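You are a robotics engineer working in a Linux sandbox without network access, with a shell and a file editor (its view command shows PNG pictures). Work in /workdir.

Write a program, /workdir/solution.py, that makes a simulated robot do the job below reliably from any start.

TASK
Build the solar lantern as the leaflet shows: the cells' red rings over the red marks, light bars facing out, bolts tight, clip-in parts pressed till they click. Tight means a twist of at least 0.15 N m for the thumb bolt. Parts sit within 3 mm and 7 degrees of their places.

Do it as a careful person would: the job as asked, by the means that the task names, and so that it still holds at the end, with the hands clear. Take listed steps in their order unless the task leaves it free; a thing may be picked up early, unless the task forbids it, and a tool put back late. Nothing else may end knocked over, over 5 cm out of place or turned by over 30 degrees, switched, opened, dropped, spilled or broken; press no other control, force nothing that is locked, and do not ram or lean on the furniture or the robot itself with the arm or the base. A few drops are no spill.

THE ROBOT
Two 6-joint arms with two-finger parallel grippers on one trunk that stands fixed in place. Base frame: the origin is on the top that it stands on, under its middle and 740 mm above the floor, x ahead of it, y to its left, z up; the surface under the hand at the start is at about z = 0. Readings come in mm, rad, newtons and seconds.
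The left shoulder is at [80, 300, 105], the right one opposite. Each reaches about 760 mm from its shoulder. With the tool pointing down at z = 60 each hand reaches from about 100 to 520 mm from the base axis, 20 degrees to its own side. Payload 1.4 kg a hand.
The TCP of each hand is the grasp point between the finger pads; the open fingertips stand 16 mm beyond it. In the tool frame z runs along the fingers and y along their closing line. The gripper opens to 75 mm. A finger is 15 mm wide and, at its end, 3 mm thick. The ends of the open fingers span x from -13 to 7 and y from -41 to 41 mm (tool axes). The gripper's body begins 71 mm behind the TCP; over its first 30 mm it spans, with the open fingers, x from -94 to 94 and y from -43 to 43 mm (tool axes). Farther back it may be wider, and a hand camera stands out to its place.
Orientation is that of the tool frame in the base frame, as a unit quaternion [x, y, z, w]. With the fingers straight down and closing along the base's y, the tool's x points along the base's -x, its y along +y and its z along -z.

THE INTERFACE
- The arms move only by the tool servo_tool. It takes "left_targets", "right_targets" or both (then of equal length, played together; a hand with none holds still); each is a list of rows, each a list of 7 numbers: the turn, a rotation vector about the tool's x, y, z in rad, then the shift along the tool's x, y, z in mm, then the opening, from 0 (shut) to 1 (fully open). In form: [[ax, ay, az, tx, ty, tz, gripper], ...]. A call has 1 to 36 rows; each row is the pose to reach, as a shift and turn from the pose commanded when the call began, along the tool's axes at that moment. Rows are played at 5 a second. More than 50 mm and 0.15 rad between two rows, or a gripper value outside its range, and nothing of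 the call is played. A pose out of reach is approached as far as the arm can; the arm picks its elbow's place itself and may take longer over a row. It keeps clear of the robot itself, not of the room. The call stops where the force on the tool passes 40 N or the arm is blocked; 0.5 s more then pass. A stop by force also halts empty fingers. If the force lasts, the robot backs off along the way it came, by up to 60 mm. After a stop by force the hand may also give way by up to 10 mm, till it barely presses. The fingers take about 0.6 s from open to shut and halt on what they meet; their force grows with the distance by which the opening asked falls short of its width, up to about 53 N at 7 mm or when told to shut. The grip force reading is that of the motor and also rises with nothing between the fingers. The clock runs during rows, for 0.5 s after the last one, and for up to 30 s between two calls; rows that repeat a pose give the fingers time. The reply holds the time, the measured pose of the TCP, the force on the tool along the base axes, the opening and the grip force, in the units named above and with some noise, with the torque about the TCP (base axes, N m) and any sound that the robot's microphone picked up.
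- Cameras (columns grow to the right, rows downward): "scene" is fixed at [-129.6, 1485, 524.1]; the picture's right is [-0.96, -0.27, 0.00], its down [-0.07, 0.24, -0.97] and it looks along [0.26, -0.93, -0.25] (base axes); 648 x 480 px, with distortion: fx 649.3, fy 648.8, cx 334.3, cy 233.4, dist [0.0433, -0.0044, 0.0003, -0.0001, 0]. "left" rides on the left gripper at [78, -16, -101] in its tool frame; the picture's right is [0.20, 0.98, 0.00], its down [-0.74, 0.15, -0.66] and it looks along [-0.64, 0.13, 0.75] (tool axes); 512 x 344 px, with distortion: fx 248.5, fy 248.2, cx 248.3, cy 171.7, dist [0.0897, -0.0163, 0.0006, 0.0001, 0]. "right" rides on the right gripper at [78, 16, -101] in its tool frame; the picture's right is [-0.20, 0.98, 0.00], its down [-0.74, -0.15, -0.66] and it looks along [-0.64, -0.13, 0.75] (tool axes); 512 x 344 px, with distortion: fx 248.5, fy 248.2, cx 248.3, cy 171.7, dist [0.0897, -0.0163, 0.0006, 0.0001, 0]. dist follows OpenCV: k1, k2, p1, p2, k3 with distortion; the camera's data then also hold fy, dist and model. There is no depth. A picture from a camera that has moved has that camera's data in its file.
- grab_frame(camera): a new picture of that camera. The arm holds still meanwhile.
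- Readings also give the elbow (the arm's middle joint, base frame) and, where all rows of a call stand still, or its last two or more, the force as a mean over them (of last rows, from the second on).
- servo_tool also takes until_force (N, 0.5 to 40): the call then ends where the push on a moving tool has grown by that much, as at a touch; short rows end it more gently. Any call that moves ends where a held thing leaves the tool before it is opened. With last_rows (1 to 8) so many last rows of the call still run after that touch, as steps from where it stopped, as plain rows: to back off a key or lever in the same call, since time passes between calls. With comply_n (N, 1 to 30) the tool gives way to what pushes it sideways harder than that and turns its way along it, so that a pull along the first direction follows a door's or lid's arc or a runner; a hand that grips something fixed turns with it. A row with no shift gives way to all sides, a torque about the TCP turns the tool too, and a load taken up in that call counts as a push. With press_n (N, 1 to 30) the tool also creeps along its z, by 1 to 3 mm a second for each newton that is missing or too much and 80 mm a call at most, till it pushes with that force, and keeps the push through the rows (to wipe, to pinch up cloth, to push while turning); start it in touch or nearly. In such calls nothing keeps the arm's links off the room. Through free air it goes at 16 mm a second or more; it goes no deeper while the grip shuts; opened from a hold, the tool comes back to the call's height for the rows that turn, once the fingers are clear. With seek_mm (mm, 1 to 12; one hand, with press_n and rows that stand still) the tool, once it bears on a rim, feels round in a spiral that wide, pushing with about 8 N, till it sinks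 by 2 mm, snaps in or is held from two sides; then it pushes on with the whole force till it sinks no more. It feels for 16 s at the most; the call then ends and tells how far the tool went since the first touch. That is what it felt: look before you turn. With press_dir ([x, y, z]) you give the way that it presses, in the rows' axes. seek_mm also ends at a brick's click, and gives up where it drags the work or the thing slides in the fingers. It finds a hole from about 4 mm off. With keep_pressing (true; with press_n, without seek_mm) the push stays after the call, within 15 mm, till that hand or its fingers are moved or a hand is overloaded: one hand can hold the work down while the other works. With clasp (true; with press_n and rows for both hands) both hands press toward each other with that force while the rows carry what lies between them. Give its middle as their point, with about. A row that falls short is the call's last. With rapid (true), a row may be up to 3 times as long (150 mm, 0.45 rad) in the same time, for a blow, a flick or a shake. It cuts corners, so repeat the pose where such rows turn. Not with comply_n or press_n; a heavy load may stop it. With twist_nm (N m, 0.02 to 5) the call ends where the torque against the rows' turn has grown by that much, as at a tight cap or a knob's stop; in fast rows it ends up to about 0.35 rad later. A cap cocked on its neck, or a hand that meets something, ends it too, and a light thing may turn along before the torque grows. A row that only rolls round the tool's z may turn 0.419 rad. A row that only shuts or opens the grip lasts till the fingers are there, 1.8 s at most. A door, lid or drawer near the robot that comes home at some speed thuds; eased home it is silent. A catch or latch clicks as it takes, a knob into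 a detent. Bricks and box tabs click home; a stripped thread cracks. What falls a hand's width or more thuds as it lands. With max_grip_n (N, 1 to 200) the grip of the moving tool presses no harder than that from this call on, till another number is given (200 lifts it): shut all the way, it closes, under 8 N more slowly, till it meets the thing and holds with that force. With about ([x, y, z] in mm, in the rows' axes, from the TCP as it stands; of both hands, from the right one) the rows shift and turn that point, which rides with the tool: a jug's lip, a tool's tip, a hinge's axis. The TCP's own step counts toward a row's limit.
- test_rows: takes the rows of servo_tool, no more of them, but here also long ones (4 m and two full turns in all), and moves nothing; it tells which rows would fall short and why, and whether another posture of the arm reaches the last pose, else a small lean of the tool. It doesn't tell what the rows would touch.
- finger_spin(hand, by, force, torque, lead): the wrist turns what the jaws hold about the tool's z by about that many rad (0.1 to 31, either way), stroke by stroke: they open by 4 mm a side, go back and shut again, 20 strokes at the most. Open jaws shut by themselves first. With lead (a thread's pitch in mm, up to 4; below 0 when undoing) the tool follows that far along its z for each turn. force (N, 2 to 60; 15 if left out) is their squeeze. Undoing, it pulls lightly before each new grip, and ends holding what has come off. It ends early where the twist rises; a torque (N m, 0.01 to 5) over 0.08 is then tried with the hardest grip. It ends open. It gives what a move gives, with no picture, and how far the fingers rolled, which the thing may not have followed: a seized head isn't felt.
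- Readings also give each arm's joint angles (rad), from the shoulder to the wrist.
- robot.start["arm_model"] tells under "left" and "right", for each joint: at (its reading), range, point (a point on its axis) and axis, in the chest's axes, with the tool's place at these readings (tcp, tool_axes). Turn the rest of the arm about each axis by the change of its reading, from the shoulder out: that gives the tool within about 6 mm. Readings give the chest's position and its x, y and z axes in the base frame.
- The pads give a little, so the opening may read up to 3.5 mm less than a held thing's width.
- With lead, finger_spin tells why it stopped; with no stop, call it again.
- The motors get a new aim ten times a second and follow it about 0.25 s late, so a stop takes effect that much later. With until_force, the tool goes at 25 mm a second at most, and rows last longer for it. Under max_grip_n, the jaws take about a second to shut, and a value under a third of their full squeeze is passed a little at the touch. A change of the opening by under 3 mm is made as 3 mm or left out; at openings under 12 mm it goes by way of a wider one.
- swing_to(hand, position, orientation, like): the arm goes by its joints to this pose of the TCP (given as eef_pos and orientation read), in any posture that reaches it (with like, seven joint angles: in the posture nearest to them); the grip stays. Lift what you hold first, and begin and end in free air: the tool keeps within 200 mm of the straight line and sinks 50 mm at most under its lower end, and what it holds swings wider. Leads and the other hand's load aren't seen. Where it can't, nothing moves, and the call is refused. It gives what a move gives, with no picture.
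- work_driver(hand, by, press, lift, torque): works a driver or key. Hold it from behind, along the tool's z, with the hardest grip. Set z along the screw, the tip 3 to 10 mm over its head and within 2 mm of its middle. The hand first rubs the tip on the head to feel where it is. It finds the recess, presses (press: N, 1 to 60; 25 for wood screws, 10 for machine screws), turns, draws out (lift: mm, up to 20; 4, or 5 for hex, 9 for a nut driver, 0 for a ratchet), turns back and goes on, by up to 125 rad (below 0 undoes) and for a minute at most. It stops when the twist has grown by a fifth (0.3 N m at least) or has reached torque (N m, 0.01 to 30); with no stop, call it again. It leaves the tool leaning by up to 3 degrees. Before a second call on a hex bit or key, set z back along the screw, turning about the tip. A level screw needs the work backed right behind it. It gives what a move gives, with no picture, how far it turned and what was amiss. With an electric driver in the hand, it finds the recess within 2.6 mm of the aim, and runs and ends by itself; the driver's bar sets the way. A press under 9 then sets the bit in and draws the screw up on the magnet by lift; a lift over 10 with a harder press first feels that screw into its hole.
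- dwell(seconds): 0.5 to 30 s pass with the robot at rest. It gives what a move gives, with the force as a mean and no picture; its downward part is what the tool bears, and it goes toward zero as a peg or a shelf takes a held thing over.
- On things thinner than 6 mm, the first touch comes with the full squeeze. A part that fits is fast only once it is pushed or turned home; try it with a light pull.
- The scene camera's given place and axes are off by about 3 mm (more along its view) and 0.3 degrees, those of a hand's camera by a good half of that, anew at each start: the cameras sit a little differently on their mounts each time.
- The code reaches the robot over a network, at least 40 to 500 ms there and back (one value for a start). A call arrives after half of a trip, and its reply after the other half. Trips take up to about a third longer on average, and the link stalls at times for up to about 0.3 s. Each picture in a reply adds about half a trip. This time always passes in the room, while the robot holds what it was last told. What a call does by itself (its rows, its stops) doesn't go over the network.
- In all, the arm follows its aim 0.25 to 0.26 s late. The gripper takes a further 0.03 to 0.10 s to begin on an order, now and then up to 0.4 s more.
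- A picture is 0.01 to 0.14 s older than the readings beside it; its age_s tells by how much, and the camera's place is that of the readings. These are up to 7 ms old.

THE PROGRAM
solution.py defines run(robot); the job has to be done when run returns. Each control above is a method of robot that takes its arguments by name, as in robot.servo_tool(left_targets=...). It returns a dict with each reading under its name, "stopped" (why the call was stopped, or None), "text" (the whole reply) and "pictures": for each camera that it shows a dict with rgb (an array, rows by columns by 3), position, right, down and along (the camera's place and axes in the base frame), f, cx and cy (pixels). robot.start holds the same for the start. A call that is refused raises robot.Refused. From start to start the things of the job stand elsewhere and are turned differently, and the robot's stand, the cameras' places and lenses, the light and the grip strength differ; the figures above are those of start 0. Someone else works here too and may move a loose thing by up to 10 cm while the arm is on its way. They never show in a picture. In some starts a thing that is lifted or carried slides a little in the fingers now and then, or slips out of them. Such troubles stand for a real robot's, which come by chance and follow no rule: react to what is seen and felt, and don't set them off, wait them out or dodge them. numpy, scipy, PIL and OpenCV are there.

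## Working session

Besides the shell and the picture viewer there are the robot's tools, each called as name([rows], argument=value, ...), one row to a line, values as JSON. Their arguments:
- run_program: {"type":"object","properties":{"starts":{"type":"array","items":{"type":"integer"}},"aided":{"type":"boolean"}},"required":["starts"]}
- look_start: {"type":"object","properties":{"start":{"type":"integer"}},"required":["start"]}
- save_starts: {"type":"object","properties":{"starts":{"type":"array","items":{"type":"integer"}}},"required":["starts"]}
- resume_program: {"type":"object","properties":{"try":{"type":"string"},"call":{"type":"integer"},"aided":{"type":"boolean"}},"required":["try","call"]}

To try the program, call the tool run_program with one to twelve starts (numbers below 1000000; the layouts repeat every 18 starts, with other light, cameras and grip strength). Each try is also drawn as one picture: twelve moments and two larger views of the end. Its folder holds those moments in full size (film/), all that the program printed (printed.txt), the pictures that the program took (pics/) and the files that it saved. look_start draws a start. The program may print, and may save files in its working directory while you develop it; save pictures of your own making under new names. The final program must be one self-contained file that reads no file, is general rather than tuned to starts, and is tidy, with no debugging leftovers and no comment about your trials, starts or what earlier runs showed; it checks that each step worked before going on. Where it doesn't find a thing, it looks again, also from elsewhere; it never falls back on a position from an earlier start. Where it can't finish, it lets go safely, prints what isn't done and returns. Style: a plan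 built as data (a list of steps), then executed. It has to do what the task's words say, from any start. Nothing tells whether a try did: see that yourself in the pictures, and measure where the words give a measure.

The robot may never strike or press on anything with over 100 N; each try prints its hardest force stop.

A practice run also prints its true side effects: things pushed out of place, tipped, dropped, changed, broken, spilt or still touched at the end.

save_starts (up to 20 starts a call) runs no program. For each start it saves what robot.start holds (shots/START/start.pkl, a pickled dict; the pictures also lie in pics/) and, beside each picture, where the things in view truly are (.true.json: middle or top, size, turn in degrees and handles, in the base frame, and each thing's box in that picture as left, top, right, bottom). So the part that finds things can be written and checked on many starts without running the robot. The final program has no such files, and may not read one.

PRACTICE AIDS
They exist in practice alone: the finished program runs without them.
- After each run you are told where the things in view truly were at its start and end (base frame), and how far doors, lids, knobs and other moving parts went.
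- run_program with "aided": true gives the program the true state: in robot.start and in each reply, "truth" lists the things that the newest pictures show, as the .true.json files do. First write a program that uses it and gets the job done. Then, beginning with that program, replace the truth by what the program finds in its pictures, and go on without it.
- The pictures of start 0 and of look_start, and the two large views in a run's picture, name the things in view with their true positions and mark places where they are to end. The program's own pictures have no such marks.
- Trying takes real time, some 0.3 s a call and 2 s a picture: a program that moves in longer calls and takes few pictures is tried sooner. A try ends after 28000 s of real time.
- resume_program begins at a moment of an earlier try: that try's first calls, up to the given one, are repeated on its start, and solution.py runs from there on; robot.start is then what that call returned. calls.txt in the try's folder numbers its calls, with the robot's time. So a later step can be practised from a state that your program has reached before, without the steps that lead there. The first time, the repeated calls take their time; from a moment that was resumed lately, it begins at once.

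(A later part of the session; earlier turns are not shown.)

```bash
cd /workdir && cat src/50_* src/55_*
```

```text
# ---------------------------------------------------------------- driving an arm

FULL_OPENING = 75.0
DOWN = rot_y(180)
REAL_JOINTS = [0, 1, 3, 4, 5, 6]
STIFFNESS = np.array([80, 80, 80, 10, 10, 10]) * 1000.0  # N mm per rad
FRICTION_LAG = np.array([0.25, 0.55, 0.42, 0.35, 0.4, 0.3]) * DEG
WANDER = spread_of(0.7, 0.7, 0.7, 0.17, 0.17, 0.17)


class Setback(Exception):
    """Something went wrong that another try may put right."""


def camera_pose(data):
    left, _, right = np.linalg.svd(np.column_stack([data['right'], data['down'], data['along']]))
    return pose(left @ right, data['position'])


class Arm:
    """One arm. Its joints are springs with friction, so the aim is led past the place that is wanted."""

    def __init__(self, robot, belief, side):
        self.robot, self.side, self.sign = robot, side, -1 if side == 'left' else 1
        model = robot.start['arm_model'][side]
        self.base = shift(*model['point'][0][:2])
        self.joints = self.aim = np.array(model['at'])[REAL_JOINTS]
        self.lens = Lens(robot.start['pictures'][side])
        self.stand = Frame(belief, None, self.base, spread_of(10, 10, 4, 0.4, 0.4, 0.01))
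        self.linkage = Linkage(belief, self.stand, self.sign)
        self.hand = Frame(belief, self.linkage, np.eye(4), WANDER)
        mount = inv(self.read_pose(self.joints)) @ camera_pose(robot.start['pictures'][side])
        self.camera = Frame(belief, self.hand, mount, spread_of(1.5, 1.5, 2.6, 0.15, 0.15, 0.15))
        self.linkage.set(self.joints)
        self.lag = np.array([FRICTION_LAG, -FRICTION_LAG])
        self.opening = self.width = self.held_width = FULL_OPENING
        self.adrift = True
        self.held = self.other = self.move = self.hold = None
        self.force = np.zeros(3)
        self.clicks = self.chances = 0

    def read_pose(self, joints):
        """The tool's pose as the robot itself reckons it."""
        return self.base @ link_poses(self.sign, joints)[-1]

    def links_at(self, joints):
        return [self.stand.local @ link for link in link_poses(self.sign, joints + self.linkage.bend(joints))]

    def pose_at(self, joints):
        return self.links_at(joints)[-1] @ self.hand.local

    def link_balls(self, joints):
        links = self.links_at(joints)
        return np.concatenate([carried(links[link], [ball]) for link, *ball in LINK_BALLS], -2)

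    def balls(self, joints, opening):
        return np.concatenate([self.link_balls(joints), carried(self.pose_at(joints), hand_balls(self.sign, opening))], -2)

    def joints_for(self, tools):
        true = solve_joints(self.sign, inv(self.stand.local) @ tools @ inv(self.hand.local))
        return true - self.linkage.bend(true - self.linkage.errors[:6])

    def settle(self, joints=None):
        """Tells the belief where the arm is; the farther it went, the less is known of its local error."""
        joints = self.joints if joints is None else joints
        if joints is self.linkage.settled is self.linkage.joints:
            return
        share = np.exp(-0.5 * (norm(joints - self.linkage.settled) / 0.5) ** 2)
        self.hand.local = step_of(share * twist_of(self.hand.local))
        self.hand.fade(share)
        self.hand.loosen((1 - share ** 2) * WANDER)
        self.linkage.settled = joints
        self.linkage.set(joints)

    def take_reading(self, reply):
        joints = np.array(reply[self.side + '_joint angles'])[REAL_JOINTS]
        told = pose(Rotation.from_quat(reply[self.side + '_orientation']).as_matrix(), reply[self.side + '_eef_pos'])
        weight = 1 / np.array([0.06, 0.06, 0.06, 0.0006, 0.0006, 0.0006])
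        screws = joint_screws(self.sign, joints) * weight[:, None]
        miss = twist_of(inv(self.read_pose(joints)) @ told) * weight
        self.joints = joints + np.linalg.solve(screws.T @ screws + np.eye(6) / 0.0003 ** 2, screws.T @ miss)
        self.linkage.set(self.joints)
        self.width = reply[self.side + '_gripper_width']
        self.force = np.array(reply.get(self.side + '_mean force') or reply[self.side + '_contact_force'])

    def order(self, control, **arguments):
        """Makes a call that moves this arm."""
        reply = getattr(self.robot, control)(**arguments)
        for arm in (self, self.other):
            if arm.side + '_joint angles' in reply:
                arm.take_reading(reply)
        self.clicks += bool(re.search('heard.*(snap|click)', reply['text']))
        if reply['stopped'] or re.search('out of reach|short of|fell short', reply['text']):
            for arm in (self, self.other):
                arm.aim, arm.adrift = arm.joints, True
        if self.held and (self.width < max(self.held_width - 4, 0.4 * self.held_width) or 'left the tool' in reply['text']):
            self.give_up()
        return reply

    def give_up(self):
        """What has slipped out and come to rest may still stand between the fingers."""
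        part, self.held = self.held, None
        part.lose()
        self.grip(0)
        if self.width > 0.8:
            self.grip(self.width + 16)
            self.slide_to(self.hand.pose() @ shift(z=-self.move.back), 10)
        raise Setback(f'the {part.kind} slipped out of the fingers')

    def play(self, aims, opening=None, **options):
        """Commands the joints through these aims, five a second. Tells whether all were played."""
        self.opening = self.opening if opening is None else float(np.clip(opening, 0, FULL_OPENING))
        rows, last = [], self.aim
        for aim in aims:
            step = twist_of(inv(self.read_pose(last)) @ self.read_pose(aim))
            count = 1 + int(max(norm(step[:3]) / 46, norm(step[3:]) / 0.14))
            rows += list(np.linspace(last, aim, count + 1)[1:])
            last = aim
        for first in range(0, len(rows), 36):
            part = np.array(rows[first:first + 36])
            steps = [twist_of(step) for step in inv(self.read_pose(self.aim)) @ self.read_pose(part)]
            targets = [[*step[3:].tolist(), *step[:3].tolist(), self.opening / FULL_OPENING] for step in steps]
            self.aim = aim = part[-1]
            self.order('servo_tool', **{self.side + '_targets': targets}, **options)
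            if self.aim is not aim:
                return False
        return True

    def anchor(self):
        """Makes the commanded pose known again, in free air."""
        tool = self.read_pose(self.joints)
        joints = self.joints
        try:
            self.order('swing_to', hand=self.side, position=tool[:3, 3].tolist(), like=np.insert(joints, 2, 0).tolist(),
                       orientation=Rotation.from_matrix(tool[:3, :3]).as_quat().tolist())
        except self.robot.Refused:
            return
        self.aim, self.adrift = joints, False

    def led(self, path):
        """The aims that make the joints follow a path in spite of their friction."""
        aims, place, aim = [], self.joints, self.aim
        for joints in path:
            moving = np.abs(joints - place) > 0.02 * DEG
            aim = np.where(moving, joints + np.where(joints > place, *self.lag), aim)
            place = np.where(moving, joints, place)
            aims.append(aim)
        return aims

    def follow(self, path, opening=None, free=True, **options):
        """Goes through these joint readings. In free air it learns how far the joints lag."""
        travel = path[-1] - ([self.joints] + list(path))[max(0, len(path) - 4)]
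        aims = self.led(path)
        done = self.play(aims + aims[-1:], opening, **options)
        if done and free and np.abs(self.aim - self.joints).max() > 1.6 * DEG:
            self.adrift = True
        elif done and free:
            rows = np.array([travel > 0.5 * DEG, travel < -0.5 * DEG])
            self.lag = self.lag + 0.5 * rows * np.clip(self.aim - self.joints - self.lag, -0.5 * DEG, 0.5 * DEG)
        return done

    def joint_line(self, corners, pace=34.0):
        """Rows along straight lines in joint space, about pace mm apart and shorter at the end."""
        path = []
        for start, end in zip(corners, corners[1:]):
            tools = self.read_pose(np.linspace(start, end, 9))
            steps = np.array([twist_of(inv(a) @ b) for a, b in zip(tools, tools[1:])])
            length = 8 * max(norm(steps[:, :3]).max(), 300 * norm(steps[:, 3:]).max())
            path += list(np.linspace(start, end, 2 + int(length / pace))[1:])
        return eased(corners[0], path)

    def straight_line(self, start, end, pace):
        """Rows along a straight line between two tool poses."""
        step = twist_of(inv(start) @ end)
        count = 1 + int(max(norm(step[:3]), 300 * norm(step[3:])) / pace)
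        return list(self.joints_for(np.array([blend(start, end, (k + 1) / count) for k in range(count)])))

    def slide_to(self, tool, pace=15.0, **more):
        path = [joints for joints in self.straight_line(self.hand.pose(), tool, pace) if joint_room(joints) > -0.025]
        return bool(path) and self.follow(eased(self.joints, path), **more)

    def home_on(self, tool, within=0.7, tries=3):
        """Creeps up to a pose in free air."""
        for _ in range(tries):
            miss = self.joints_for(tool) - self.joints
            if not norm(self.hand.pose()[:3, 3] - tool[:3, 3]) > within or not np.isfinite(miss).all():
                break
            against = miss * (self.aim - self.joints) < 0
            across = np.where(miss > 0, *self.lag) * 0.8 - (self.aim - self.joints)
            step = miss + across * against * (np.abs(miss) > 0.06 * DEG)
            self.play([self.aim + 0.6 * step, self.aim + step])

    def give(self, joints, force, point):
        """How far the joints' springs must be wound up to push with a force at a point in the tool's frame."""
        push = force @ self.pose_at(joints)[:3, :3]
        return joint_screws(self.sign, joints).T @ np.r_[push, np.cross(point, push)] / STIFFNESS

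    def grip(self, opening, force=200):
        self.play([self.aim] * 4, opening, max_grip_n=force)


def eased(start, path):
    before = ([start] + path)[-2]
    return path[:-1] + [before + share * (path[-1] - before) for share in (0.7, 1.0)]
# ---------------------------------------------------------------- seeing

BENCH_AREA = np.array([(40, -520), (660, 760)])
GAUGE_SLACK = spread_of(0.25, 0.25, 0.4, 0, 0, 0)


def level_doubt(place, across, height, tilt, heading):
    """A covariance in a thing's own axes from deviations along and about the bench's axes."""
    back = adjoint(pose(place[:3, :3].T))
    return back @ spread_of(across, across, height, tilt, tilt, heading) @ back.T


class Thing(Frame):
    def __init__(self, belief, kind):
        super().__init__(belief, None, np.eye(4), np.zeros((6, 6)))
        self.kind, self.shape, self.looks = kind, SHAPES[kind], LOOKS[kind]
        self.known = self.built = False
        self.last_seen = None
        self.homes, self.tried = [], []
        self.lead = 0.0  # how much the pictures favour this way round over the other

    def middle(self):
        return apply(self.pose(), self.shape.middle)

    def lay(self, place, across, heading):
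        self.put(None, place, level_doubt(place, across, 0.1, 0.12, heading))
        self.known = True

    def lose(self):
        self.put(None, self.pose(), np.zeros((6, 6)))
        self.known = self.built = False
        self.last_seen, self.lead = self.middle(), 0.0


def hand_shapes(tool, width):
    return [(FINGERS[0], tool @ shift(y=-width / 2)), (FINGERS[1], tool @ shift(y=width / 2)), (RAIL, tool)]


class View:
    """A hand camera's picture, with the state of the arms."""

    def __init__(self, arm, data):
        self.arm, self.picture, self.width, self.joints = arm, Picture(data), arm.width, arm.joints
        self.other_arm = arm.other.balls(arm.other.joints, arm.other.width)
        self.other_hand = hand_shapes(arm.other.hand.pose(), arm.other.width)
        for shape, place in hand_shapes(np.eye(4), self.width):
            self.picture.hidden |= self.picture.silhouette(shape, inv(arm.camera.local) @ place, 2)

    def camera(self):
        self.arm.settle(self.joints)
        return self.arm.camera.pose()

    def scene(self, thing, things):
        """What the camera has before it, with the given thing first."""
        others = [(other.shape, other.pose()) for other in things if other.known and other is not thing]
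        return [(thing.shape, thing.pose())] + others + hand_shapes(self.arm.hand.pose(), self.width) + self.other_hand

    def share_in_sight(self, shape, place):
        ahead = apply(inv(self.camera()) @ place, shape.skin)
        pixels = self.picture.project(ahead)
        clear = self.picture.shows(pixels, 4) & ~self.picture.at(self.picture.hidden, pixels)
        return (clear & (ahead[:, 2] > 0.5 * norm(ahead))).mean()


class Eyes:
    def __init__(self, belief, things):
        self.belief, self.things = belief, things
        self.dice = np.random.default_rng(1)

    def gauge(self, arm, rgb, width, reaches):
        """Finds how a camera sits on its hand by the fingers' outline in its picture."""
        image = cv2.GaussianBlur(np.asarray(rgb, np.float32), (0, 0), 1.0)
        lines = [(np.linspace(a, b, count + 2)[1:-1] + EY * width / 2) * (1, side, 1) for side in (1, -1)
                 for a, b, count in zip(FINGER_EDGE, FINGER_EDGE[1:], (2, 8, 14))]
        points, tangents = np.vstack(lines), np.vstack([np.gradient(line, axis=0) for line in lines])
        given = mount = arm.camera.local
        prior = np.linalg.inv(self.belief.doubt(arm.camera, arm.hand))
        for reach in reaches:
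            ahead = apply(inv(mount), points)
            pixels = arm.lens.project(ahead)
            normals = unit(arm.lens.project(ahead + 0.01 * tangents @ mount[:3, :3]) - pixels)[:, ::-1] * (1, -1)
            line = pixels[:, None] + np.arange(-reach, reach + 0.1, TAP)[:, None] * normals[:, None]
            slopes = norm(np.gradient(lookup(image, line, cv2.INTER_CUBIC), axis=1))
            misses = peak_at(slopes, slopes[:, 1:-1].argmax(1) + 1) * TAP - reach
            pull = np.einsum('pak,pk->pa', arm.lens.project(ahead[:, None] - 0.01 * np.eye(3)) - pixels[:, None], normals) * 100
            jacobian = np.c_[pull, np.cross(ahead, pull)]
            weights = 3 / (1 + (4 * misses / reach) ** 2) ** 2
            information, pull = (jacobian.T * weights) @ jacobian, jacobian.T @ (weights * misses)
            seen = mount @ step_of(np.linalg.solve(information + 1e-3 * prior, pull))
            mount = mount @ step_of(np.linalg.solve(information + prior, pull + prior @ twist_of(inv(mount) @ given)))
        self.belief.learn(arm.camera, arm.hand, seen, information @ np.linalg.inv(np.eye(6) + GAUGE_SLACK @ information))

    def fit(self, view, thing, doubt=None):
        """Fits a thing near its believed place. Gives the fit and a score from 0 to 1; None if it is out of sight."""
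        camera = view.camera()
        scene = view.scene(thing, self.things)
        doubt = self.belief.doubt(thing, view.arm.camera) if doubt is None else doubt
        outline = Outline(view.picture, camera, scene, 3.0)
        if len(outline) < 10:
            return None, None
        twist, _ = rough_fit(outline, inv(camera) @ thing.pose(), doubt + self.slack(thing, camera, 1.5), self.dice)
        loose = 9 * doubt + self.slack(thing, camera, 8)
        fit = fine_fit(view.picture, camera, scene, thing.pose() @ step_of(twist), loose)
        if fit is None:
            return None, None
        scene[0] = thing.shape, fit.place
        shades = (1,) if thing.parent is None else (1, 0.7, 0.45)
        return fit, np.sqrt(fit.edges * likeness(view.picture, camera, scene, shades))

    @staticmethod
    def slack(thing, camera, scale=1.0):
        """The least doubt that one picture leaves about a thing."""
        toward = apply(inv(thing.pose()), camera[:3, 3]) - thing.shape.middle
        span, along = norm(toward), unit(toward)
        floor = spread_of(*[0.0006 * span] * 3, *[0.1 + 0.03 * span / thing.shape.reach] * 3)
        floor[:3, :3] += np.outer(along, along) * (span * (0.002 + 0.0003 * span / thing.shape.reach)) ** 2
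        centre = adjoint(shift(*thing.shape.middle))
        return scale ** 2 * centre @ floor @ centre.T

    def accept(self, view, thing, fit, shaken=None):
        """Believes in a fit. If it comes as a surprise, the thing has moved, and its doubt first grows by shaken."""
        camera = view.camera()
        slack = self.slack(thing, camera, 3 if thing.parent is view.arm.hand else 1)
        information = fit.information @ np.linalg.inv(np.eye(6) + slack @ fit.information)
        miss = twist_of(inv(thing.pose()) @ fit.place)
        surprise = miss @ np.linalg.solve(np.eye(6) + information @ self.belief.doubt(thing, view.arm.camera), information @ miss)
        if shaken is not None and surprise > 30:
            thing.loosen(shaken)
        self.belief.learn(thing, view.arm.camera, inv(camera) @ fit.place, information)

    def observe(self, view, thing, least=0.5, shaken=None):
        """Takes in what a picture shows of a thing. Gives the score, or None if the thing is out of sight."""
        if view.share_in_sight(thing.shape, thing.pose()) < 0.15:
            return None
        fit, score = self.fit(view, thing)
        if shaken is not None and fit and score < 0.6:
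            other_fit, other_score = self.fit(view, thing, self.belief.doubt(thing, view.arm.camera) + shaken)
            if other_fit and other_score > score + 0.08:
                fit, score = other_fit, other_score
        if fit and score >= least:
            self.accept(view, thing, fit, shaken)
        return score

    def seeds(self, view, thing, height):
        """Patches of a thing's telling colour that no known thing explains: (merit, view, point)."""
        picture, camera, looks = view.picture, view.camera(), thing.looks
        mask = picture.painted(looks.paint) & ~picture.hidden
        for other in self.things:
            if other.known and other is not thing:
                mask &= ~self.covered(view, other)
        mask = cv2.morphologyEx(mask.astype(np.uint8), cv2.MORPH_CLOSE, np.ones((3, 3)))
        _, _, stats, centres = cv2.connectedComponentsWithStats(cv2.morphologyEx(mask, cv2.MORPH_OPEN, np.ones((2, 2))))
        if len(centres) < 2:
            return []
        ahead = picture.rays(centres[1:])
        rays = ahead @ camera[:3, :3].T
        span = (camera[2, 3] - height) / np.maximum(-rays[:, 2], 0.01)
        points = camera[:3, 3] + rays * span[:, None]
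        areas = stats[1:, cv2.CC_STAT_AREA] * (span / picture.focal[0]) ** 2 * ahead[:, 2] ** 3
        misfit = np.abs(np.log(areas / looks.area))
        valid = (misfit < 1.3) & (span < 620) & ((points[:, :2] > BENCH_AREA[0]) & (points[:, :2] < BENCH_AREA[1])).all(1)
        seeds, own, bench = [], picture.painted(looks.paint), picture.painted('table')
        for k in np.flatnonzero(valid):
            left, top, width, depth = stats[k + 1, :4] + (-5, -5, 10, 10)
            around = np.s_[max(top, 0):top + depth, max(left, 0):left + width]
            on_bench = bench[around].sum() / max(1, (~own[around]).sum())
            seeds.append((2 * on_bench - misfit[k] - span[k] / 300, view, points[k]))
        return seeds

    @staticmethod
    def covered(view, thing):
        mask = view.picture.silhouette(thing.shape, inv(view.camera()) @ thing.pose(), 2)
        return mask & ~view.picture.painted('yellow') if thing.kind == 'handle' else mask

    def guess(self, view, thing, rest, point):
        """Tries a thing in every heading with its telling colour at a point. Gives the best (score, fit)."""
        camera, looks = view.camera(), thing.looks
        upright = rest[2, 2] ** 2 > 0.9
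        circle = 360 if not upright else 360 // looks.turns if looks.turns else 1
        trials = []
        for heading in range(0, circle, 30):
            place = rot_z(heading) @ rest
            place[:2, 3] = point[:2] - apply(place, looks.spot)[:2]
            thing.lay(place, 100, 12 if circle > 1 else 0.1)
            doubt = self.belief.doubt(thing, view.arm.camera)
            ray = unit(apply(inv(place), camera[:3, 3]) - looks.spot)
            bearing = (np.eye(3) - np.outer(ray, ray)) @ adjoint(inv(shift(*looks.spot)))[:3]
            noise = np.eye(3) * (2 + 0.15 * thing.shape.reach) ** 2
            doubt -= doubt @ bearing.T @ np.linalg.solve(bearing @ doubt @ bearing.T + noise, bearing @ doubt)
            outline = Outline(view.picture, camera, view.scene(thing, ()), 4.0)
            if len(outline) >= 8:
                twist, merit = rough_fit(outline, inv(camera) @ place, doubt, self.dice)
                trials.append((merit, place, twist, doubt))
        best = 0.0, None, None
        for _, place, twist, doubt in sorted(trials, key=lambda trial: -trial[0])[:3]:
            thing.local = place @ step_of(twist)
            fit, score = self.fit(view, thing, 0.06 * doubt)
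            if fit and score > best[0] and view.share_in_sight(thing.shape, fit.place) > 0.55:
                best = score, fit, place
        thing.known = False
        return best

    def adopt(self, views, view, thing, fit, place):
        """Believes in a fit, and gives the mean score of the thing over the pictures that show it."""
        swing = yaw_of(fit.place @ inv(place))
        guess = rot_z(swing) @ place
        guess[:2, 3] = fit.place[:2, 3]
        thing.lay(guess, 60, 20)
        self.accept(view, thing, fit)
        scores = []
        for other in views:
            span = norm(other.camera()[:3, 3] - thing.middle())
            if other is not view and span < 520 and other.share_in_sight(thing.shape, thing.pose()) > 0.6:
                scores.append(self.observe(other, thing))
        return [score for score in scores if score is not None]

    def find(self, views, thing, rests):
        """Looks for a thing in the pictures, lying on the bench in one of the given ways."""
        thing.known = False
        rests = [shift(z=thing.shape.floor(rest)) @ rest for rest in rests]
        seeds = [(*seed, rest) for rest in rests for view in views
                 for seed in self.seeds(view, thing, apply(rest, thing.looks.spot)[2])]
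        best, before, tried = (0.58, None), self.belief.save(), []
        for _, view, point, rest in sorted(seeds, key=lambda seed: -seed[0]):
            if sum(norm(point - other) < 25 for other, way in tried if way is rest) >= 2:
                continue
            tried.append((point, rest))
            score, fit, place = self.guess(view, thing, rest, point)
            scores = [score] + (self.adopt(views, view, thing, fit, place) if score > 0.58 else [])
            merit = (sum(scores) + 0.3) / (len(scores) + 0.6)
            if merit > best[0]:
                best = merit, self.belief.save()
            self.belief.restore(before)
            if merit > 0.7 or len(tried) >= 14 * len(rests):
                break
        if best[1]:
            self.belief.restore(best[1])
        return thing.known

    def prefer(self, views, thing, options):
        """Picks the (shape, turn) that the pictures show among look-alikes. Gives its number and its lead."""
        errors = np.zeros(len(options))
        for view in self.best_views(views, thing, 3):
            fit, score = self.fit(view, thing)
            if not fit or score < 0.4:
                continue
            picture, camera, others = view.picture, view.camera(), view.scene(thing, self.things)[1:]
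            pixels = pixels_around(picture, thing.shape, inv(camera) @ fit.place, 5000)
            tints = np.array([tint(expected_colours(picture, camera, [(shape, fit.place @ way)] + others, pixels)[0])
                              for shape, way in options])
            telling = norm(tints - tints.mean(0)).max(0) > 0.07
            misses = norm(tints - picture.at(picture.tints, pixels))[:, telling]
            errors += np.minimum(misses, 0.8).sum(1) / (telling.sum() + 10)
        order = np.argsort(errors)
        return order[0], errors[order[1]] - errors[order[0]]

    @staticmethod
    def best_views(views, thing, count):
        shares = [(view.share_in_sight(thing.shape, thing.pose()), view) for view in views]
        shares = [(norm(view.camera()[:3, 3] - thing.middle()) / share, view) for share, view in shares if share > 0.5]
        return [view for span, view in sorted(shares, key=lambda pair: pair[0])[:count] if span < 600]
```

```bash
cd /workdir && cat src/57_* src/60_* src/65_*
```

```text
# ---------------------------------------------------------------- what else stands on the bench

CELL = 8.0
GRID_LOW, GRID_SIZE = np.array([-60.0, -700.0, 0.0]), (108, 205, 42)
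LEAFLET_SLOPE = 2.6


class Clutter:
    """Space is taken to be filled over every spot that no picture shows as bare bench or as part of the kit."""

    def __init__(self):
        self.notes = []
        self.distances = self.bare = None

    def note(self, view, things):
        picture, camera = view.picture, view.camera()
        kit = picture.hidden.astype(np.uint8)
        for ball in view.other_arm:
            ahead = apply(inv(camera), ball[:3])
            if ahead[2] > 0.4 * norm(ahead):
                size = 1.1 * ball[3] * picture.focal[0] * norm(ahead) / ahead[2] ** 2
                cv2.circle(kit, tuple(picture.project(ahead).astype(int).tolist()), int(size), 1, -1)
        kit = kit > 0
        for thing in things:
            if thing.known:
                kit |= picture.silhouette(thing.shape, inv(camera) @ thing.pose(), 5)
        bench = cv2.erode(picture.painted('table').astype(np.uint8), np.ones((3, 3)))
        _, patches, stats, _ = cv2.connectedComponentsWithStats(cv2.morphologyEx(bench, cv2.MORPH_OPEN, np.ones((5, 5))))
        bench = (patches > 0) & (stats[patches, cv2.CC_STAT_AREA] > 900)
        near_bench = cv2.dilate(bench.astype(np.uint8), np.ones((7, 7))) > 0
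        paper = picture.rgb.min(2) > 165
        classes = np.select([bench, kit | near_bench, paper], [1, 0, 3], 2).astype(np.uint8)
        self.notes.append((view.arm, view.joints, classes))
        self.distances = None

    def excuse(self, thing):
        """What the pictures show at the place of a thing that has now been found is no clutter."""
        for arm, joints, classes in self.notes:
            seen = inv(arm.pose_at(joints) @ arm.camera.local) @ thing.pose()
            classes[arm.lens.silhouette(thing.shape, seen, 5) & (classes > 1)] = 0
        self.distances = None

    def sights(self, points):
        """For each point, how often it was seen against nothing known, the bench, some thing and paper."""
        counts = np.zeros((len(points), 4))
        for arm, joints, classes in self.notes:
            ahead = apply(inv(arm.pose_at(joints) @ arm.camera.local), points)
            rows = np.flatnonzero((ahead[:, 2] > 0.55 * norm(ahead)) & (norm(ahead) < 800))
            pixels = arm.lens.project(ahead[rows])
            counts[rows, arm.lens.at(classes, pixels) * arm.lens.shows(pixels)] += 1
        return counts

    def rebuild(self):
        cells = GRID_LOW + CELL * np.moveaxis(np.indices(GRID_SIZE), 0, -1)
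        _, bench, other, paper = self.sights(cells[:, :, 0].reshape(-1, 3)).T.reshape(4, *GRID_SIZE[:2])
        taken = ((bench == 0) & (other + paper > 0)).astype(np.uint8)
        taken = cv2.morphologyEx(taken, cv2.MORPH_OPEN, np.ones((2, 2)), anchor=(0, 0)) & taken
        white = cv2.blur(paper * taken, (21, 15)) > 0.25 * cv2.blur((paper + other) * taken, (21, 15))
        white &= cv2.erode(cv2.dilate(cv2.erode(taken, np.ones((15, 15))), np.ones((27, 27))), np.ones((3, 3))) > 0
        rows = np.arange(GRID_SIZE[0])[:, None]
        behind = CELL * (rows - np.maximum.accumulate(np.where(taken, -1, rows), 0))
        heights = np.where(white, LEAFLET_SLOPE * behind, 70) * taken
        filled = cells[..., 2] < heights[..., None]
        filled[filled] = self.sights(cells[filled])[:, 1] == 0
        self.distances = distance_transform_edt(~filled, CELL).astype(np.float32) - CELL / 2
        self.bare, self.heights = bench > 0, (filled * cells[..., 2]).max(2)

    def distance(self, points):
        if self.distances is None:
            self.rebuild()
        return map_coordinates(self.distances, ((points - GRID_LOW) / CELL).T, order=1, mode='nearest')

    def is_bare(self, points):
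        """Whether the bench has been seen under each point."""
        self.distance(points[:1])
        return map_coordinates(self.bare * 1.0, ((points - GRID_LOW)[:, :2] / CELL).T, order=0) > 0
# ---------------------------------------------------------------- room to move

FAR = 20.0
TRUNK = np.array([(0, 0, z, 58) for z in range(0, 500, 40)], float)
STAND_BALLS = sum(link < 1 for link, *_ in LINK_BALLS)
UPPER_BALLS = sum(link < 2 for link, *_ in LINK_BALLS)


def ball_gaps(some, others):
    """The least gap between two sets of balls."""
    a, b = some[..., :3], others[..., :3]
    squares = (a ** 2).sum(-1)[..., None] + (b ** 2).sum(-1)[..., None, :] - 2 * a @ np.swapaxes(b, -1, -2)
    return (np.sqrt(np.maximum(squares, 0)) - some[..., 3:] - others[..., None, :, 3]).min((-1, -2))


def skin_balls(shape, place):
    return np.c_[apply(place, shape.skin), np.zeros(len(shape.skin))]


class Room:
    """The bench, the clutter and a list of (shape, pose); it tells how far an arm is from them, up to FAR."""

    def __init__(self, clutter, scene):
        self.clutter, self.scene = clutter, scene
        self.hazards = []

    def gaps(self, balls, floor=True):
        if not balls.size:
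            return np.zeros(balls.shape[:-2])
        points, radii = balls[..., :3].reshape(-1, 3), balls[..., 3].ravel()
        gaps = np.minimum(points[:, 2] - radii if floor else FAR + 0 * radii, FAR)
        if self.clutter:
            gaps = np.minimum(gaps, self.clutter.distance(points) - radii)
        low, high = (points - radii[:, None]).min(0) - FAR, (points + radii[:, None]).max(0) + FAR
        for shape, place in self.scene + self.hazards:
            middle = apply(place, shape.middle)
            if (middle + shape.reach < low).any() or (middle - shape.reach > high).any():
                continue
            local = apply(inv(place), points)
            over = np.maximum(np.maximum(shape.low - local, local - shape.high), 0)
            rows = np.flatnonzero(np.einsum('pk,pk->p', over, over) < np.maximum(gaps + radii, 1e-3) ** 2)
            if len(rows):
                gaps[rows] = np.minimum(gaps[rows], shape.distance(local[rows]) - radii[rows])
        return gaps.reshape(balls.shape[:-1]).min(-1)

    def arm_gaps(self, arm, joints, opening, load=None):
        """For rows of joint readings; the load is a set of balls in the tool's frame."""
        hand = hand_balls(arm.sign, opening)
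        if load is not None:
            hand = np.concatenate([hand, np.broadcast_to(load, hand.shape[:-2] + load.shape)], -2)
        links, hand = arm.link_balls(joints), carried(arm.pose_at(joints), hand)
        moving = np.concatenate([links[:, UPPER_BALLS - 2:], hand], 1)
        own = np.minimum(ball_gaps(hand[:, ::-3], links[:, :UPPER_BALLS]), ball_gaps(moving[:, ::-3], TRUNK))
        return np.minimum(self.gaps(moving), own - 10)


def arms_apart(arm, joints, opening, load=None):
    """How far an arm would be from the other one, as that stands now."""
    def coarse(each, balls, extra):
        fingers = len(LINK_BALLS) + 2 * len(FINGER_BALLS)
        rows = np.r_[:len(LINK_BALLS), len(LINK_BALLS):fingers:5, fingers:balls.shape[-2]]
        return balls[..., rows, :] if extra is None else np.concatenate([balls[..., rows, :], extra], -2)

    other = arm.other
    own = coarse(arm, arm.balls(joints, opening), None if load is None else carried(arm.pose_at(joints), load[::4]))
    held = skin_balls(other.held.shape, other.held.pose())[::4] if other.held else None
    return ball_gaps(own, coarse(other, other.balls(other.joints, other.width), held))


SWEEP = np.array([450, 500, 380, 300, 240, 130])  # about how far the hand's parts go for a rad of each joint


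def posture(arm, swivel, radius, height, lean, roll):
    return arm.joints_for(arm.base @ rot_z(swivel) @ shift(radius, 0, height) @ rot_y(-lean) @ rot_z(roll) @ DOWN)


def waypoints(arm, start, end):
    """Postures by way of which an arm may get round things: its two ends raised, and high ones between."""
    points = []
    for joints in (start, end):
        tool = arm.pose_at(joints)
        points += [joints - (0, 0.1 * k, 0.04 * k, 0, 0, 0) for k in (1, 2, 4)]
        points += [arm.joints_for(shift(z=rise) @ tool) for rise in (30, 70)]
        points += [arm.joints_for(tool @ shift(z=-back)) for back in (30, 70)]
        for radius, height, lean in ((230, 170, 10), (260, 240, 30), (330, 320, 50)):
            high = posture(arm, arm.sign * joints[0] / DEG, radius, height, lean, 0)
            points += [np.r_[joints[0], high[1:5], other[5]] for other in (start, end)]
    points += [(start + end) / 2 - (0, 0.15 * k, 0.05 * k, 0, 0, 0) for k in (1, 2, 3)]
    return [joints for joints in points if joint_room(joints) > 0]


def find_route(room, arm, end, opening, load=None):
    """Corners in joint space from where an arm is to the end, clear of all; None if there are none."""
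    def gaps(rows):
        return np.minimum(room.arm_gaps(arm, rows, opening, load), arms_apart(arm, rows, opening, load) - 25)

    nodes = np.array([arm.joints, end] + waypoints(arm, arm.joints, end))
    at_nodes = gaps(nodes)
    if arms_apart(arm, nodes[1:2], opening, load)[0] < min(30, arms_apart(arm, nodes[:1], opening, load)[0] - 1):
        return None
    lengths = norm((nodes[:, None] - nodes) * SWEEP)
    for margin in (16.0, 9.0, 4.0):
        costs = lengths + 60
        blocked = np.r_[False, False, at_nodes[2:] < np.minimum(margin, at_nodes[:2].min() + 0.1 * lengths[2:, :2].min(1))]
        costs[blocked] = costs[:, blocked] = np.inf
        clear = set()
        for _ in range(70):
            before = dijkstra(costs, indices=0, return_predecessors=True)[1]
            if before[1] < 0:
                break
            chain = [1]
            while chain[0]:
                chain.insert(0, before[chain[0]])
            for a, b in zip(chain, chain[1:]):
                if (a, b) in clear:
                    continue
                rows = np.linspace(nodes[a], nodes[b], 3 + int(lengths[a, b] / 18))
                allowed = at_nodes[:2] - 2 + 0.1 * norm((rows[:, None] - nodes[:2]) * SWEEP)
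                if (gaps(rows) < np.minimum(allowed.min(1), margin)).any():
                    costs[a, b] = costs[b, a] = np.inf
                    break
                clear.add((a, b))
            else:
                return list(nodes[chain])
    return None


@functools.cache
def some_postures(sign):
    """A fixed cloud of joint readings with the hand looking down or outward."""
    swivel, radius, height, lean, side, roll = np.random.default_rng(0).uniform(
        (-110, 110, 50, -15, -35, -112), (110, 560, 400, 85, 35, 112), (90000, 6)).T
    tools = spin(2, swivel * DEG) @ spin(1, -lean * DEG) @ spin(0, side * DEG) @ spin(2, roll * DEG) @ DOWN
    tools[:, :3, 3] = np.c_[radius * np.cos(swivel * DEG), radius * np.sin(swivel * DEG), height]
    joints = solve_joints(sign, tools)
    return joints[joint_room(joints) > 0.03]


def viewpoints(room, arm, points, span=190, pitch=40, unlike=()):
    """Joint readings from which an arm's camera sees some points well, the best first.

    It should look down on them by about pitch degrees, and from another side than the cameras that are unlike."""
    joints = some_postures(arm.sign)
    middle = points.mean(0)
    joints = joints[np.abs(wrap(arm.sign * joints[:, 0] / DEG - yaw_of(pose(np.outer(middle - arm.base[:3, 3], EX))))) < 70]
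    cameras = arm.pose_at(joints) @ arm.camera.local
    ahead = (middle - cameras[:, None, :3, 3]) @ cameras[:, :3, :3]
    rows = np.flatnonzero((ahead[:, 0, 2] > 0.75 * norm(ahead[:, 0])) & (norm(ahead[:, 0]) < 2.4 * span))
    joints, eyes = joints[rows], cameras[rows, :3, 3]
    ahead = (points - eyes[:, None]) @ cameras[rows, :3, :3]
    x, y = np.moveaxis(ahead[..., :2] / np.maximum(ahead[..., 2:], 1), -1, 0)
    shown = (np.abs(x) < 0.88) & (np.abs(y) < 0.6) & (np.abs(x) > 0.55 * (y + 0.24))
    toward = unit(eyes - middle)
    costs = (6 * (1 - shown.mean(1)) + 2 * (x ** 2 + y ** 2).mean(1) + 3 * np.abs(np.log(norm(eyes - middle) / span))
             + ((np.arcsin(toward[:, 2]) / DEG - pitch) / 22) ** 2 + norm((joints - arm.joints) * SWEEP) / 900)
    for eye in unlike:
        costs += 3 * (toward @ unit(eye - middle)) ** 4
    rows = np.argsort(costs)[:400]
    for batch in np.array_split(rows, 4) if len(rows) > 4 else ():
        batch = batch[(room.arm_gaps(arm, joints[batch], arm.opening) > 17)
                      & (arms_apart(arm, joints[batch], arm.opening) > 60)][:40]
        others = arm.other.balls(arm.other.joints, arm.other.width)
        for k in batch:
            rays, ranges = unit(points - eyes[k]), norm(points - eyes[k])
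            along = np.clip(rays @ (others[:, :3] - eyes[k]).T, 0, ranges[:, None])
            hidden = (norm(eyes[k] + along[..., None] * rays[:, None] - others[:, :3]) < others[:, 3]).any(1)
            hidden |= trace(room.scene, eyes[k], rays)[0] < ranges - 12
            costs[k] += 6 * (hidden & shown[k]).mean()
        yield from joints[batch[np.argsort(costs[batch])][:4]]
# ---------------------------------------------------------------- where and how a part is gripped

Pinch = namedtuple('Pinch', 'at axis width cost', defaults=(0.0,))
PINCHES = {
    'foot': [Pinch((x, 0, 7), EY, 56, abs(x) / 20) for x in (-30, 0, 30)],
    'cell': [Pinch((0, 0, 3.5), EX, 65), Pinch((0, 0, 0), EY, 18.4, 2)],
    'board': [Pinch((0, 0, 7.5), EX, 13), Pinch((0, 0, 7.5), EY, 13, 0.5)],
    'deck': [Pinch((x, 0, 11), EY, 56, abs(x) / 12) for x in (-25, 0, 25)],
    'stopper': [Pinch((0, 0, 10), EY, 20), Pinch((0, 0, 10), EX, 12)],
    'knob': [Pinch((0, 0, 9), EY, 15.4)],
    'core': [Pinch((0, 0, z), EY, 29.4) for z in (20, 29)],
    'bar': [Pinch((0, 0, z), axis, width, (47 - z) / 25) for z in (30, 39, 47) for axis, width in ((EX, 12), (EY, 3))],
    'globe': [Pinch((0, 0, z), EY, 49.2) for z in (42, 60)],
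    'disc': [Pinch((0, 0, 13), EY, 49)],
    'pillar': [Pinch((0, 0, z), EY, 14) for z in (45, 60, 75)],
    'roof': [Pinch((x, 0, 8), EY, 56, abs(x) / 12) for x in (-25, 0, 25)],
    'bolt': [Pinch((0, 0, 134), EY, 22)] + [Pinch((0, 0, z), EY, 5, 1.5) for z in (60, 85, 110)],
    'panel': [Pinch((0, 0, 2), EY, 44), Pinch((0, 0, 2), EX, 66, 1)],
    'handle': [Pinch((0, 0, 35), EZ, 9.5), Pinch((0, 0, 35), EY, 12.2)]
              + [Pinch((x, 0, 18), EX, 11.4, 2) for x in (-41.5, 41.5)],
}
PAD = np.array([(x, 0, z) for z in np.arange(-12.5, TIP, 1.5) for x in np.arange(-19, 7, 1.5)
                if x > np.interp(-z, -FINGER[:, 0], FINGER[:, 1])])
Grasps = namedtuple('Grasps', 'tool at width back cost')
Option = namedtuple('Option', 'cost tool opening extra')
Move = namedtuple('Move', 'cost arm hold width back pick place')


def twins_of(kind):
    """The turns that leave a part as it is."""
    return spin(2, np.arange(0, 360, 360 / (LOOKS[kind].turns or 24)) * DEG)


def nearest_twin(kind, place, like):
    """Of those turns, the one that makes a part's pose most like another."""
    wanted = place[:3, :3].T @ like[:3, :3]
    return max(twins_of(kind), key=lambda twin: np.trace(twin[:3, :3].T @ wanted))


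@functools.cache
def grasps_of(kind):
    """Tool poses in a part's frame. Each has the place and width of its grip, and how far to back off to be clear."""
    shape, found = SHAPES[kind], []
    hands = {pinch.width: hand_balls(1, pinch.width + 4) for pinch in PINCHES[kind]}
    for pinch, angle, reach in itertools.product(PINCHES[kind], range(0, 360, 6), (1.5, 3, 5, 9, 15)):
        across = EZ if pinch.axis[2] == 0 else EY
        along = -turn(pinch.axis * angle * DEG) @ across
        for way in (1, -1) if LOOKS[kind].turns % 2 else (1,):
            tool = pose(np.c_[np.cross(way * pinch.axis, along), way * pinch.axis, along], pinch.at - along * (TIP - reach))
            balls = carried(tool, hands[pinch.width])
            gaps = shape.distance(balls[:, :3]) - balls[:, 3]
            if (gaps < np.where(balls[:, 3] > 15, 2, 0.5)).any():
                continue
            sides = [shape.distance(apply(tool, PAD + side * EY * (pinch.width / 2 - 0.7))) < 0 for side in (-1, 1)]
            touched = PAD[sides[0] & sides[1]]
            if len(touched) < 6:
                continue
            local = apply(inv(tool), shape.skin)
            between = local[(np.abs(local[:, 1]) < pinch.width / 2 + 8) & (np.abs(local[:, 0] + 5) < 22), 2]
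            back = TIP + 14 - max(np.r_[between, TIP - reach].min(), -35)
            cost = pinch.cost + 9 / np.sqrt(touched.var(0).sum()) + 1.5 / min(reach, 7) + 0.5 * (1 + along[2])
            found.append((tool, pinch.at, pinch.width, back, cost + 1.5 * max(1.9 - gaps.min(), 0)))
    return Grasps(*map(np.array, zip(*found)))


def reach_costs(arm, *stages):
    """The cost of an arm's passing through tool poses; infinite where it cannot."""
    room = np.min([joint_room(arm.joints_for(tools)) for tools in np.broadcast_arrays(*stages)], 0)
    return np.where(room > 0.005, 0.03 / (np.abs(room) + 0.012), np.inf)


def gap_costs(gaps, least):
    return np.where(gaps > least, 2.5 / (np.maximum(gaps - least, 0) + 1), np.inf)


def raised(tools, heights):
    out = tools + np.zeros(np.shape(heights) + (1, 1))
    out[..., 2, 3] += heights
    return out


def backed(tools, lengths):
    out = tools.copy()
    out[..., :3, 3] -= tools[..., :3, 2] * np.asarray(lengths)[..., None]
    return out


class Pick:
    """The ways of taking a part from where it lies. Extra is the skew of the fingers against its faces.

    Ways that are like those of the moves already tried cost more."""

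    def __init__(self, room, kind, place, lift, tried=()):
        self.room, self.lift = Room(room.clutter, room.scene + [(SHAPES[kind], place)]), lift
        self.without, self.tried = room, tried
        self.twins = place @ twins_of(kind)
        self.extras = np.array([0, 8, -8, 16, -16] if LOOKS[kind].turns else [0])

    def survey(self, arm, grasps):
        """Tool poses and their costs without regard to collisions, by grasp, twin and extra."""
        pivots = np.array([shift(*apply(inv(tool), at)) for tool, at in zip(grasps.tool, grasps.at)])[:, None]
        skewed = grasps.tool[:, None] @ pivots @ spin(0, self.extras * DEG) @ np.linalg.inv(pivots)
        tools = self.twins[:, None] @ skewed[:, None]
        costs = np.full(tools.shape[:3], np.inf)
        rows = (tools[..., 2, 2] < 0.2) & (tools[..., 2, 3] > 3)
        backs = np.broadcast_to(grasps.back[:, None, None], rows.shape)[rows]
        costs[rows] = reach_costs(arm, tools[rows], backed(tools[rows], backs), raised(tools[rows], self.lift))
        for move in self.tried:
            costs += 3 * (move.arm is arm) * np.exp(8 * ((tools * move.pick.tool)[..., :3, :3].sum((-1, -2)) - 3))
        return tools, costs + np.abs(self.extras) / 3 + (1 + tools[..., 2, 2])

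    def check(self, arm, tools, widths, backs, _):
        """The costs of collisions and the openings to use."""
        costs, openings = np.full(len(tools), np.inf), widths.copy()
        for slack, price in ((18, 0), (11, 0.5), (6, 2)):
            rows = np.flatnonzero(costs > price + 0.8)
            wide = np.minimum(widths[rows] + slack, FULL_OPENING)
            trial = price + gap_costs(self.room.arm_gaps(arm, arm.joints_for(tools[rows]), wide), 0.8) if len(rows) else 0
            better = trial < costs[rows]
            costs[rows], openings[rows] = np.minimum(trial, costs[rows]), np.where(better, wide, openings[rows])
        for share in (0.5, 1):
            for room, stage, wide in ((self.room, backed(tools, share * backs), openings),
                                      (self.without, raised(tools, share * self.lift), widths)):
                rows = np.flatnonzero(np.isfinite(costs))
                if len(rows):
                    costs[rows] += 0.4 * gap_costs(room.arm_gaps(arm, arm.joints_for(stage[rows]), wide[rows]), 0.8)
        return costs, openings


class Place:
    """The ways of lowering a part to one of some goals. Extra is the height over the goal at which it is let go."""

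    def __init__(self, room, kind, goals, hover, drop):
        self.room, self.hover, self.kind = room, hover, kind
        self.twins = (np.array(goals)[:, None] @ twins_of(kind)).reshape(-1, 4, 4)
        self.extras = np.unique(np.linspace(0, drop, 4))

    def survey(self, arm, grasps):
        seated = self.twins @ grasps.tool[:, None]
        tools = raised(seated[:, :, None], self.extras)
        costs = np.full(tools.shape[:3], np.inf)
        rows = (seated[..., 2, 2] < 0.2) & (seated[..., 2, 3] > -self.extras[-1])
        backs = np.broadcast_to(grasps.back[:, None], rows.shape)[rows]
        lowest = tools[rows][:, len(self.extras) // 2]
        costs[rows] = reach_costs(arm, raised(seated[rows], self.hover), lowest, backed(lowest, backs))[:, None]
        return tools, costs + 2 * self.extras / max(self.extras[-1], 1) + 2 * (1 + tools[..., 2, 2])

    def check(self, arm, tools, widths, backs, extras):
        costs, openings = np.full(len(tools), np.inf), widths.copy()
        widest = np.maximum(widths, 22 * (self.kind == 'bolt'))
        for slack, price in ((12, 0), (6, 0.5), (3.5, 1.5)):
            rows = np.flatnonzero(costs > price + 0.8)
            wide = np.minimum(widest[rows] + slack, FULL_OPENING)
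            trial = price + gap_costs(self.room.arm_gaps(arm, arm.joints_for(tools[rows]), wide), 0.5) if len(rows) else 0
            better = trial < costs[rows]
            costs[rows], openings[rows] = np.minimum(trial, costs[rows]), np.where(better, wide, openings[rows])
        rows = np.flatnonzero(np.isfinite(costs))
        if len(rows):
            gaps = self.room.arm_gaps(arm, arm.joints_for(tools[rows]), np.maximum(widths[rows] - 2, 0))
            costs[rows] += 1.2 * np.maximum(2.5 - gaps, 0)
        for share in (0.5, 1):
            for stage, wide in ((backed(tools, share * backs), openings), (raised(tools, share * (self.hover - extras)), widths)):
                rows = np.flatnonzero(np.isfinite(costs))
                if len(rows):
                    joints = np.nan_to_num(arm.joints_for(stage[rows]))
                    costs[rows] += 0.4 * gap_costs(self.room.arm_gaps(arm, joints, wide[rows]), 0.5)
        return costs, openings


def best_options(end, arm, grasps, rows, tools, costs, most=12):
    """For each of some grasps, its best way at one end of a move."""
    flat = costs[rows].reshape(len(rows), -1)
    chosen = [(k, column) for k, line in enumerate(flat)
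              for column in spread_over(np.argsort(line)[:np.isfinite(line).sum()], most)]
    which, columns = np.array(chosen).T
    tools = tools[rows].reshape(len(rows), -1, 4, 4)[which, columns]
    extras = end.extras[columns % len(end.extras)]
    more, openings = end.check(arm, tools, grasps.width[rows][which], grasps.back[rows][which], extras)
    options = [Option(*values) for values in zip(flat[which, columns] + more, tools, openings, extras)]
    return [min((option for option, owner in zip(options, which) if owner == k), key=lambda option: option.cost)
            for k in range(len(rows))]


def spread_over(values, most):
    return values[np.unique(np.linspace(0, len(values) - 1, most).astype(int))]


def some_grasps(kind, most=800):
    grasps = grasps_of(kind)
    rows = np.random.default_rng(0).permutation(len(grasps.cost))[:most]
    return Grasps(*[column[rows] for column in grasps])


def end_costs(end, arm, grasps):
    """The cost of each grasp at one end of a move."""
    tools, costs = end.survey(arm, grasps)
    totals = costs.min((1, 2))
    rows = np.flatnonzero(np.isfinite(totals))
    if len(rows):
        totals[rows] = [option.cost for option in best_options(end, arm, grasps, rows, tools, costs, 4)]
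    return totals


def spot_costs(arm, kind, grasps, costs, spots, seat, scene, hover, drop=0):
    """For each spot, the least cost of a grasp on a part that sits in a scene there. The grasps have their own costs."""
    twins = twins_of(kind)[::1 if LOOKS[kind].turns else 3]
    local = raised(seat @ twins @ grasps.tool[:, None], drop)
    which, twin = np.nonzero(np.isfinite(costs)[:, None] & (local[..., 2, 2] < 0.2))
    if not len(which):
        return np.full(len(spots), np.inf)
    local = local[which, twin]
    gaps = Room(None, scene).gaps(carried(local, hand_balls(arm.sign, grasps.width[which] + 5)))
    costs = costs[which] + gap_costs(gaps, 0.5) + 2 * (1 + local[:, 2, 2])
    rows = np.argsort(costs)[:np.isfinite(costs).sum()]
    rows = np.r_[rows[:25], spread_over(rows[25:], 75)] if len(rows) > 100 else rows
    tools = spots[:, None] @ local[rows]
    reach = reach_costs(arm, tools, raised(tools, hover - drop), backed(tools, grasps.back[which[rows]]))
    return (costs[rows] + reach).min(1, initial=np.inf)


def plan_move(arms, grasps, pick, place, limit=np.inf):
    """The cheapest way for an arm to take a part and to put it down; either end may be None."""
    best = None
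    for arm in arms:
        surveys = [end and end.survey(arm, grasps) for end in (pick, place)]
        bounds = grasps.cost + sum(survey[1].min((1, 2)) + 0.5 for survey in surveys if survey)
        order = np.argsort(bounds)
        for first in range(0, len(order), 16):
            rows = order[first:first + 16]
            rows = rows[bounds[rows] < limit - 0.3]
            if not len(rows):
                break
            totals, ends = grasps.cost[rows], []
            for end, survey in zip((pick, place), surveys):
                options = np.full(len(rows), None)
                open_rows = np.flatnonzero(totals < limit)
                if end and len(open_rows):
                    for k, option in zip(open_rows, best_options(end, arm, grasps, rows[open_rows], *survey)):
                        options[k] = option
                        totals[k] += option.cost
                ends.append(options)
            k = np.argmin(totals)
            if totals[k] < limit:
                limit, row = totals[k], rows[k]
                best = Move(limit, arm, grasps.tool[row], grasps.width[row], grasps.back[row], ends[0][k], ends[1][k])
    return best


def plan_poke(room, arm, point):
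    """The best tool pose for pressing down on a point with the shut fingers: cost, arm, pose and the touching spot."""
    heading, lean, side = np.meshgrid(np.arange(0, 360, 15), np.arange(-60, 61, 10), (0, 12, -12, 24, -24))
    tools = (spin(2, heading * DEG) @ spin(1, lean * DEG) @ spin(0, side * DEG) @ DOWN).reshape(-1, 4, 4)
    tips = np.c_[0.5 - 5.5 * np.tanh(12 * tools[:, 2, 0]), -2.6 * np.tanh(12 * tools[:, 2, 1]), np.full(len(tools), TIP)]
    tools[:, :3, 3] = point - np.einsum('nij,nj->ni', tools[:, :3, :3], tips)
    costs = reach_costs(arm, tools, raised(tools, 14)) + 8 * (1 + tools[:, 2, 2]) + np.abs(side.ravel()) / 12
    rows = np.argsort(costs)[:min(150, np.isfinite(costs).sum())]
    if not len(rows):
        return np.inf, arm, DOWN, None
    costs = costs[rows] + gap_costs(room.arm_gaps(arm, arm.joints_for(raised(tools[rows], 6)), 0.0), 3)
    best = rows[np.argmin(costs)]
    return costs.min(), arm, tools[best], tips[best]
```

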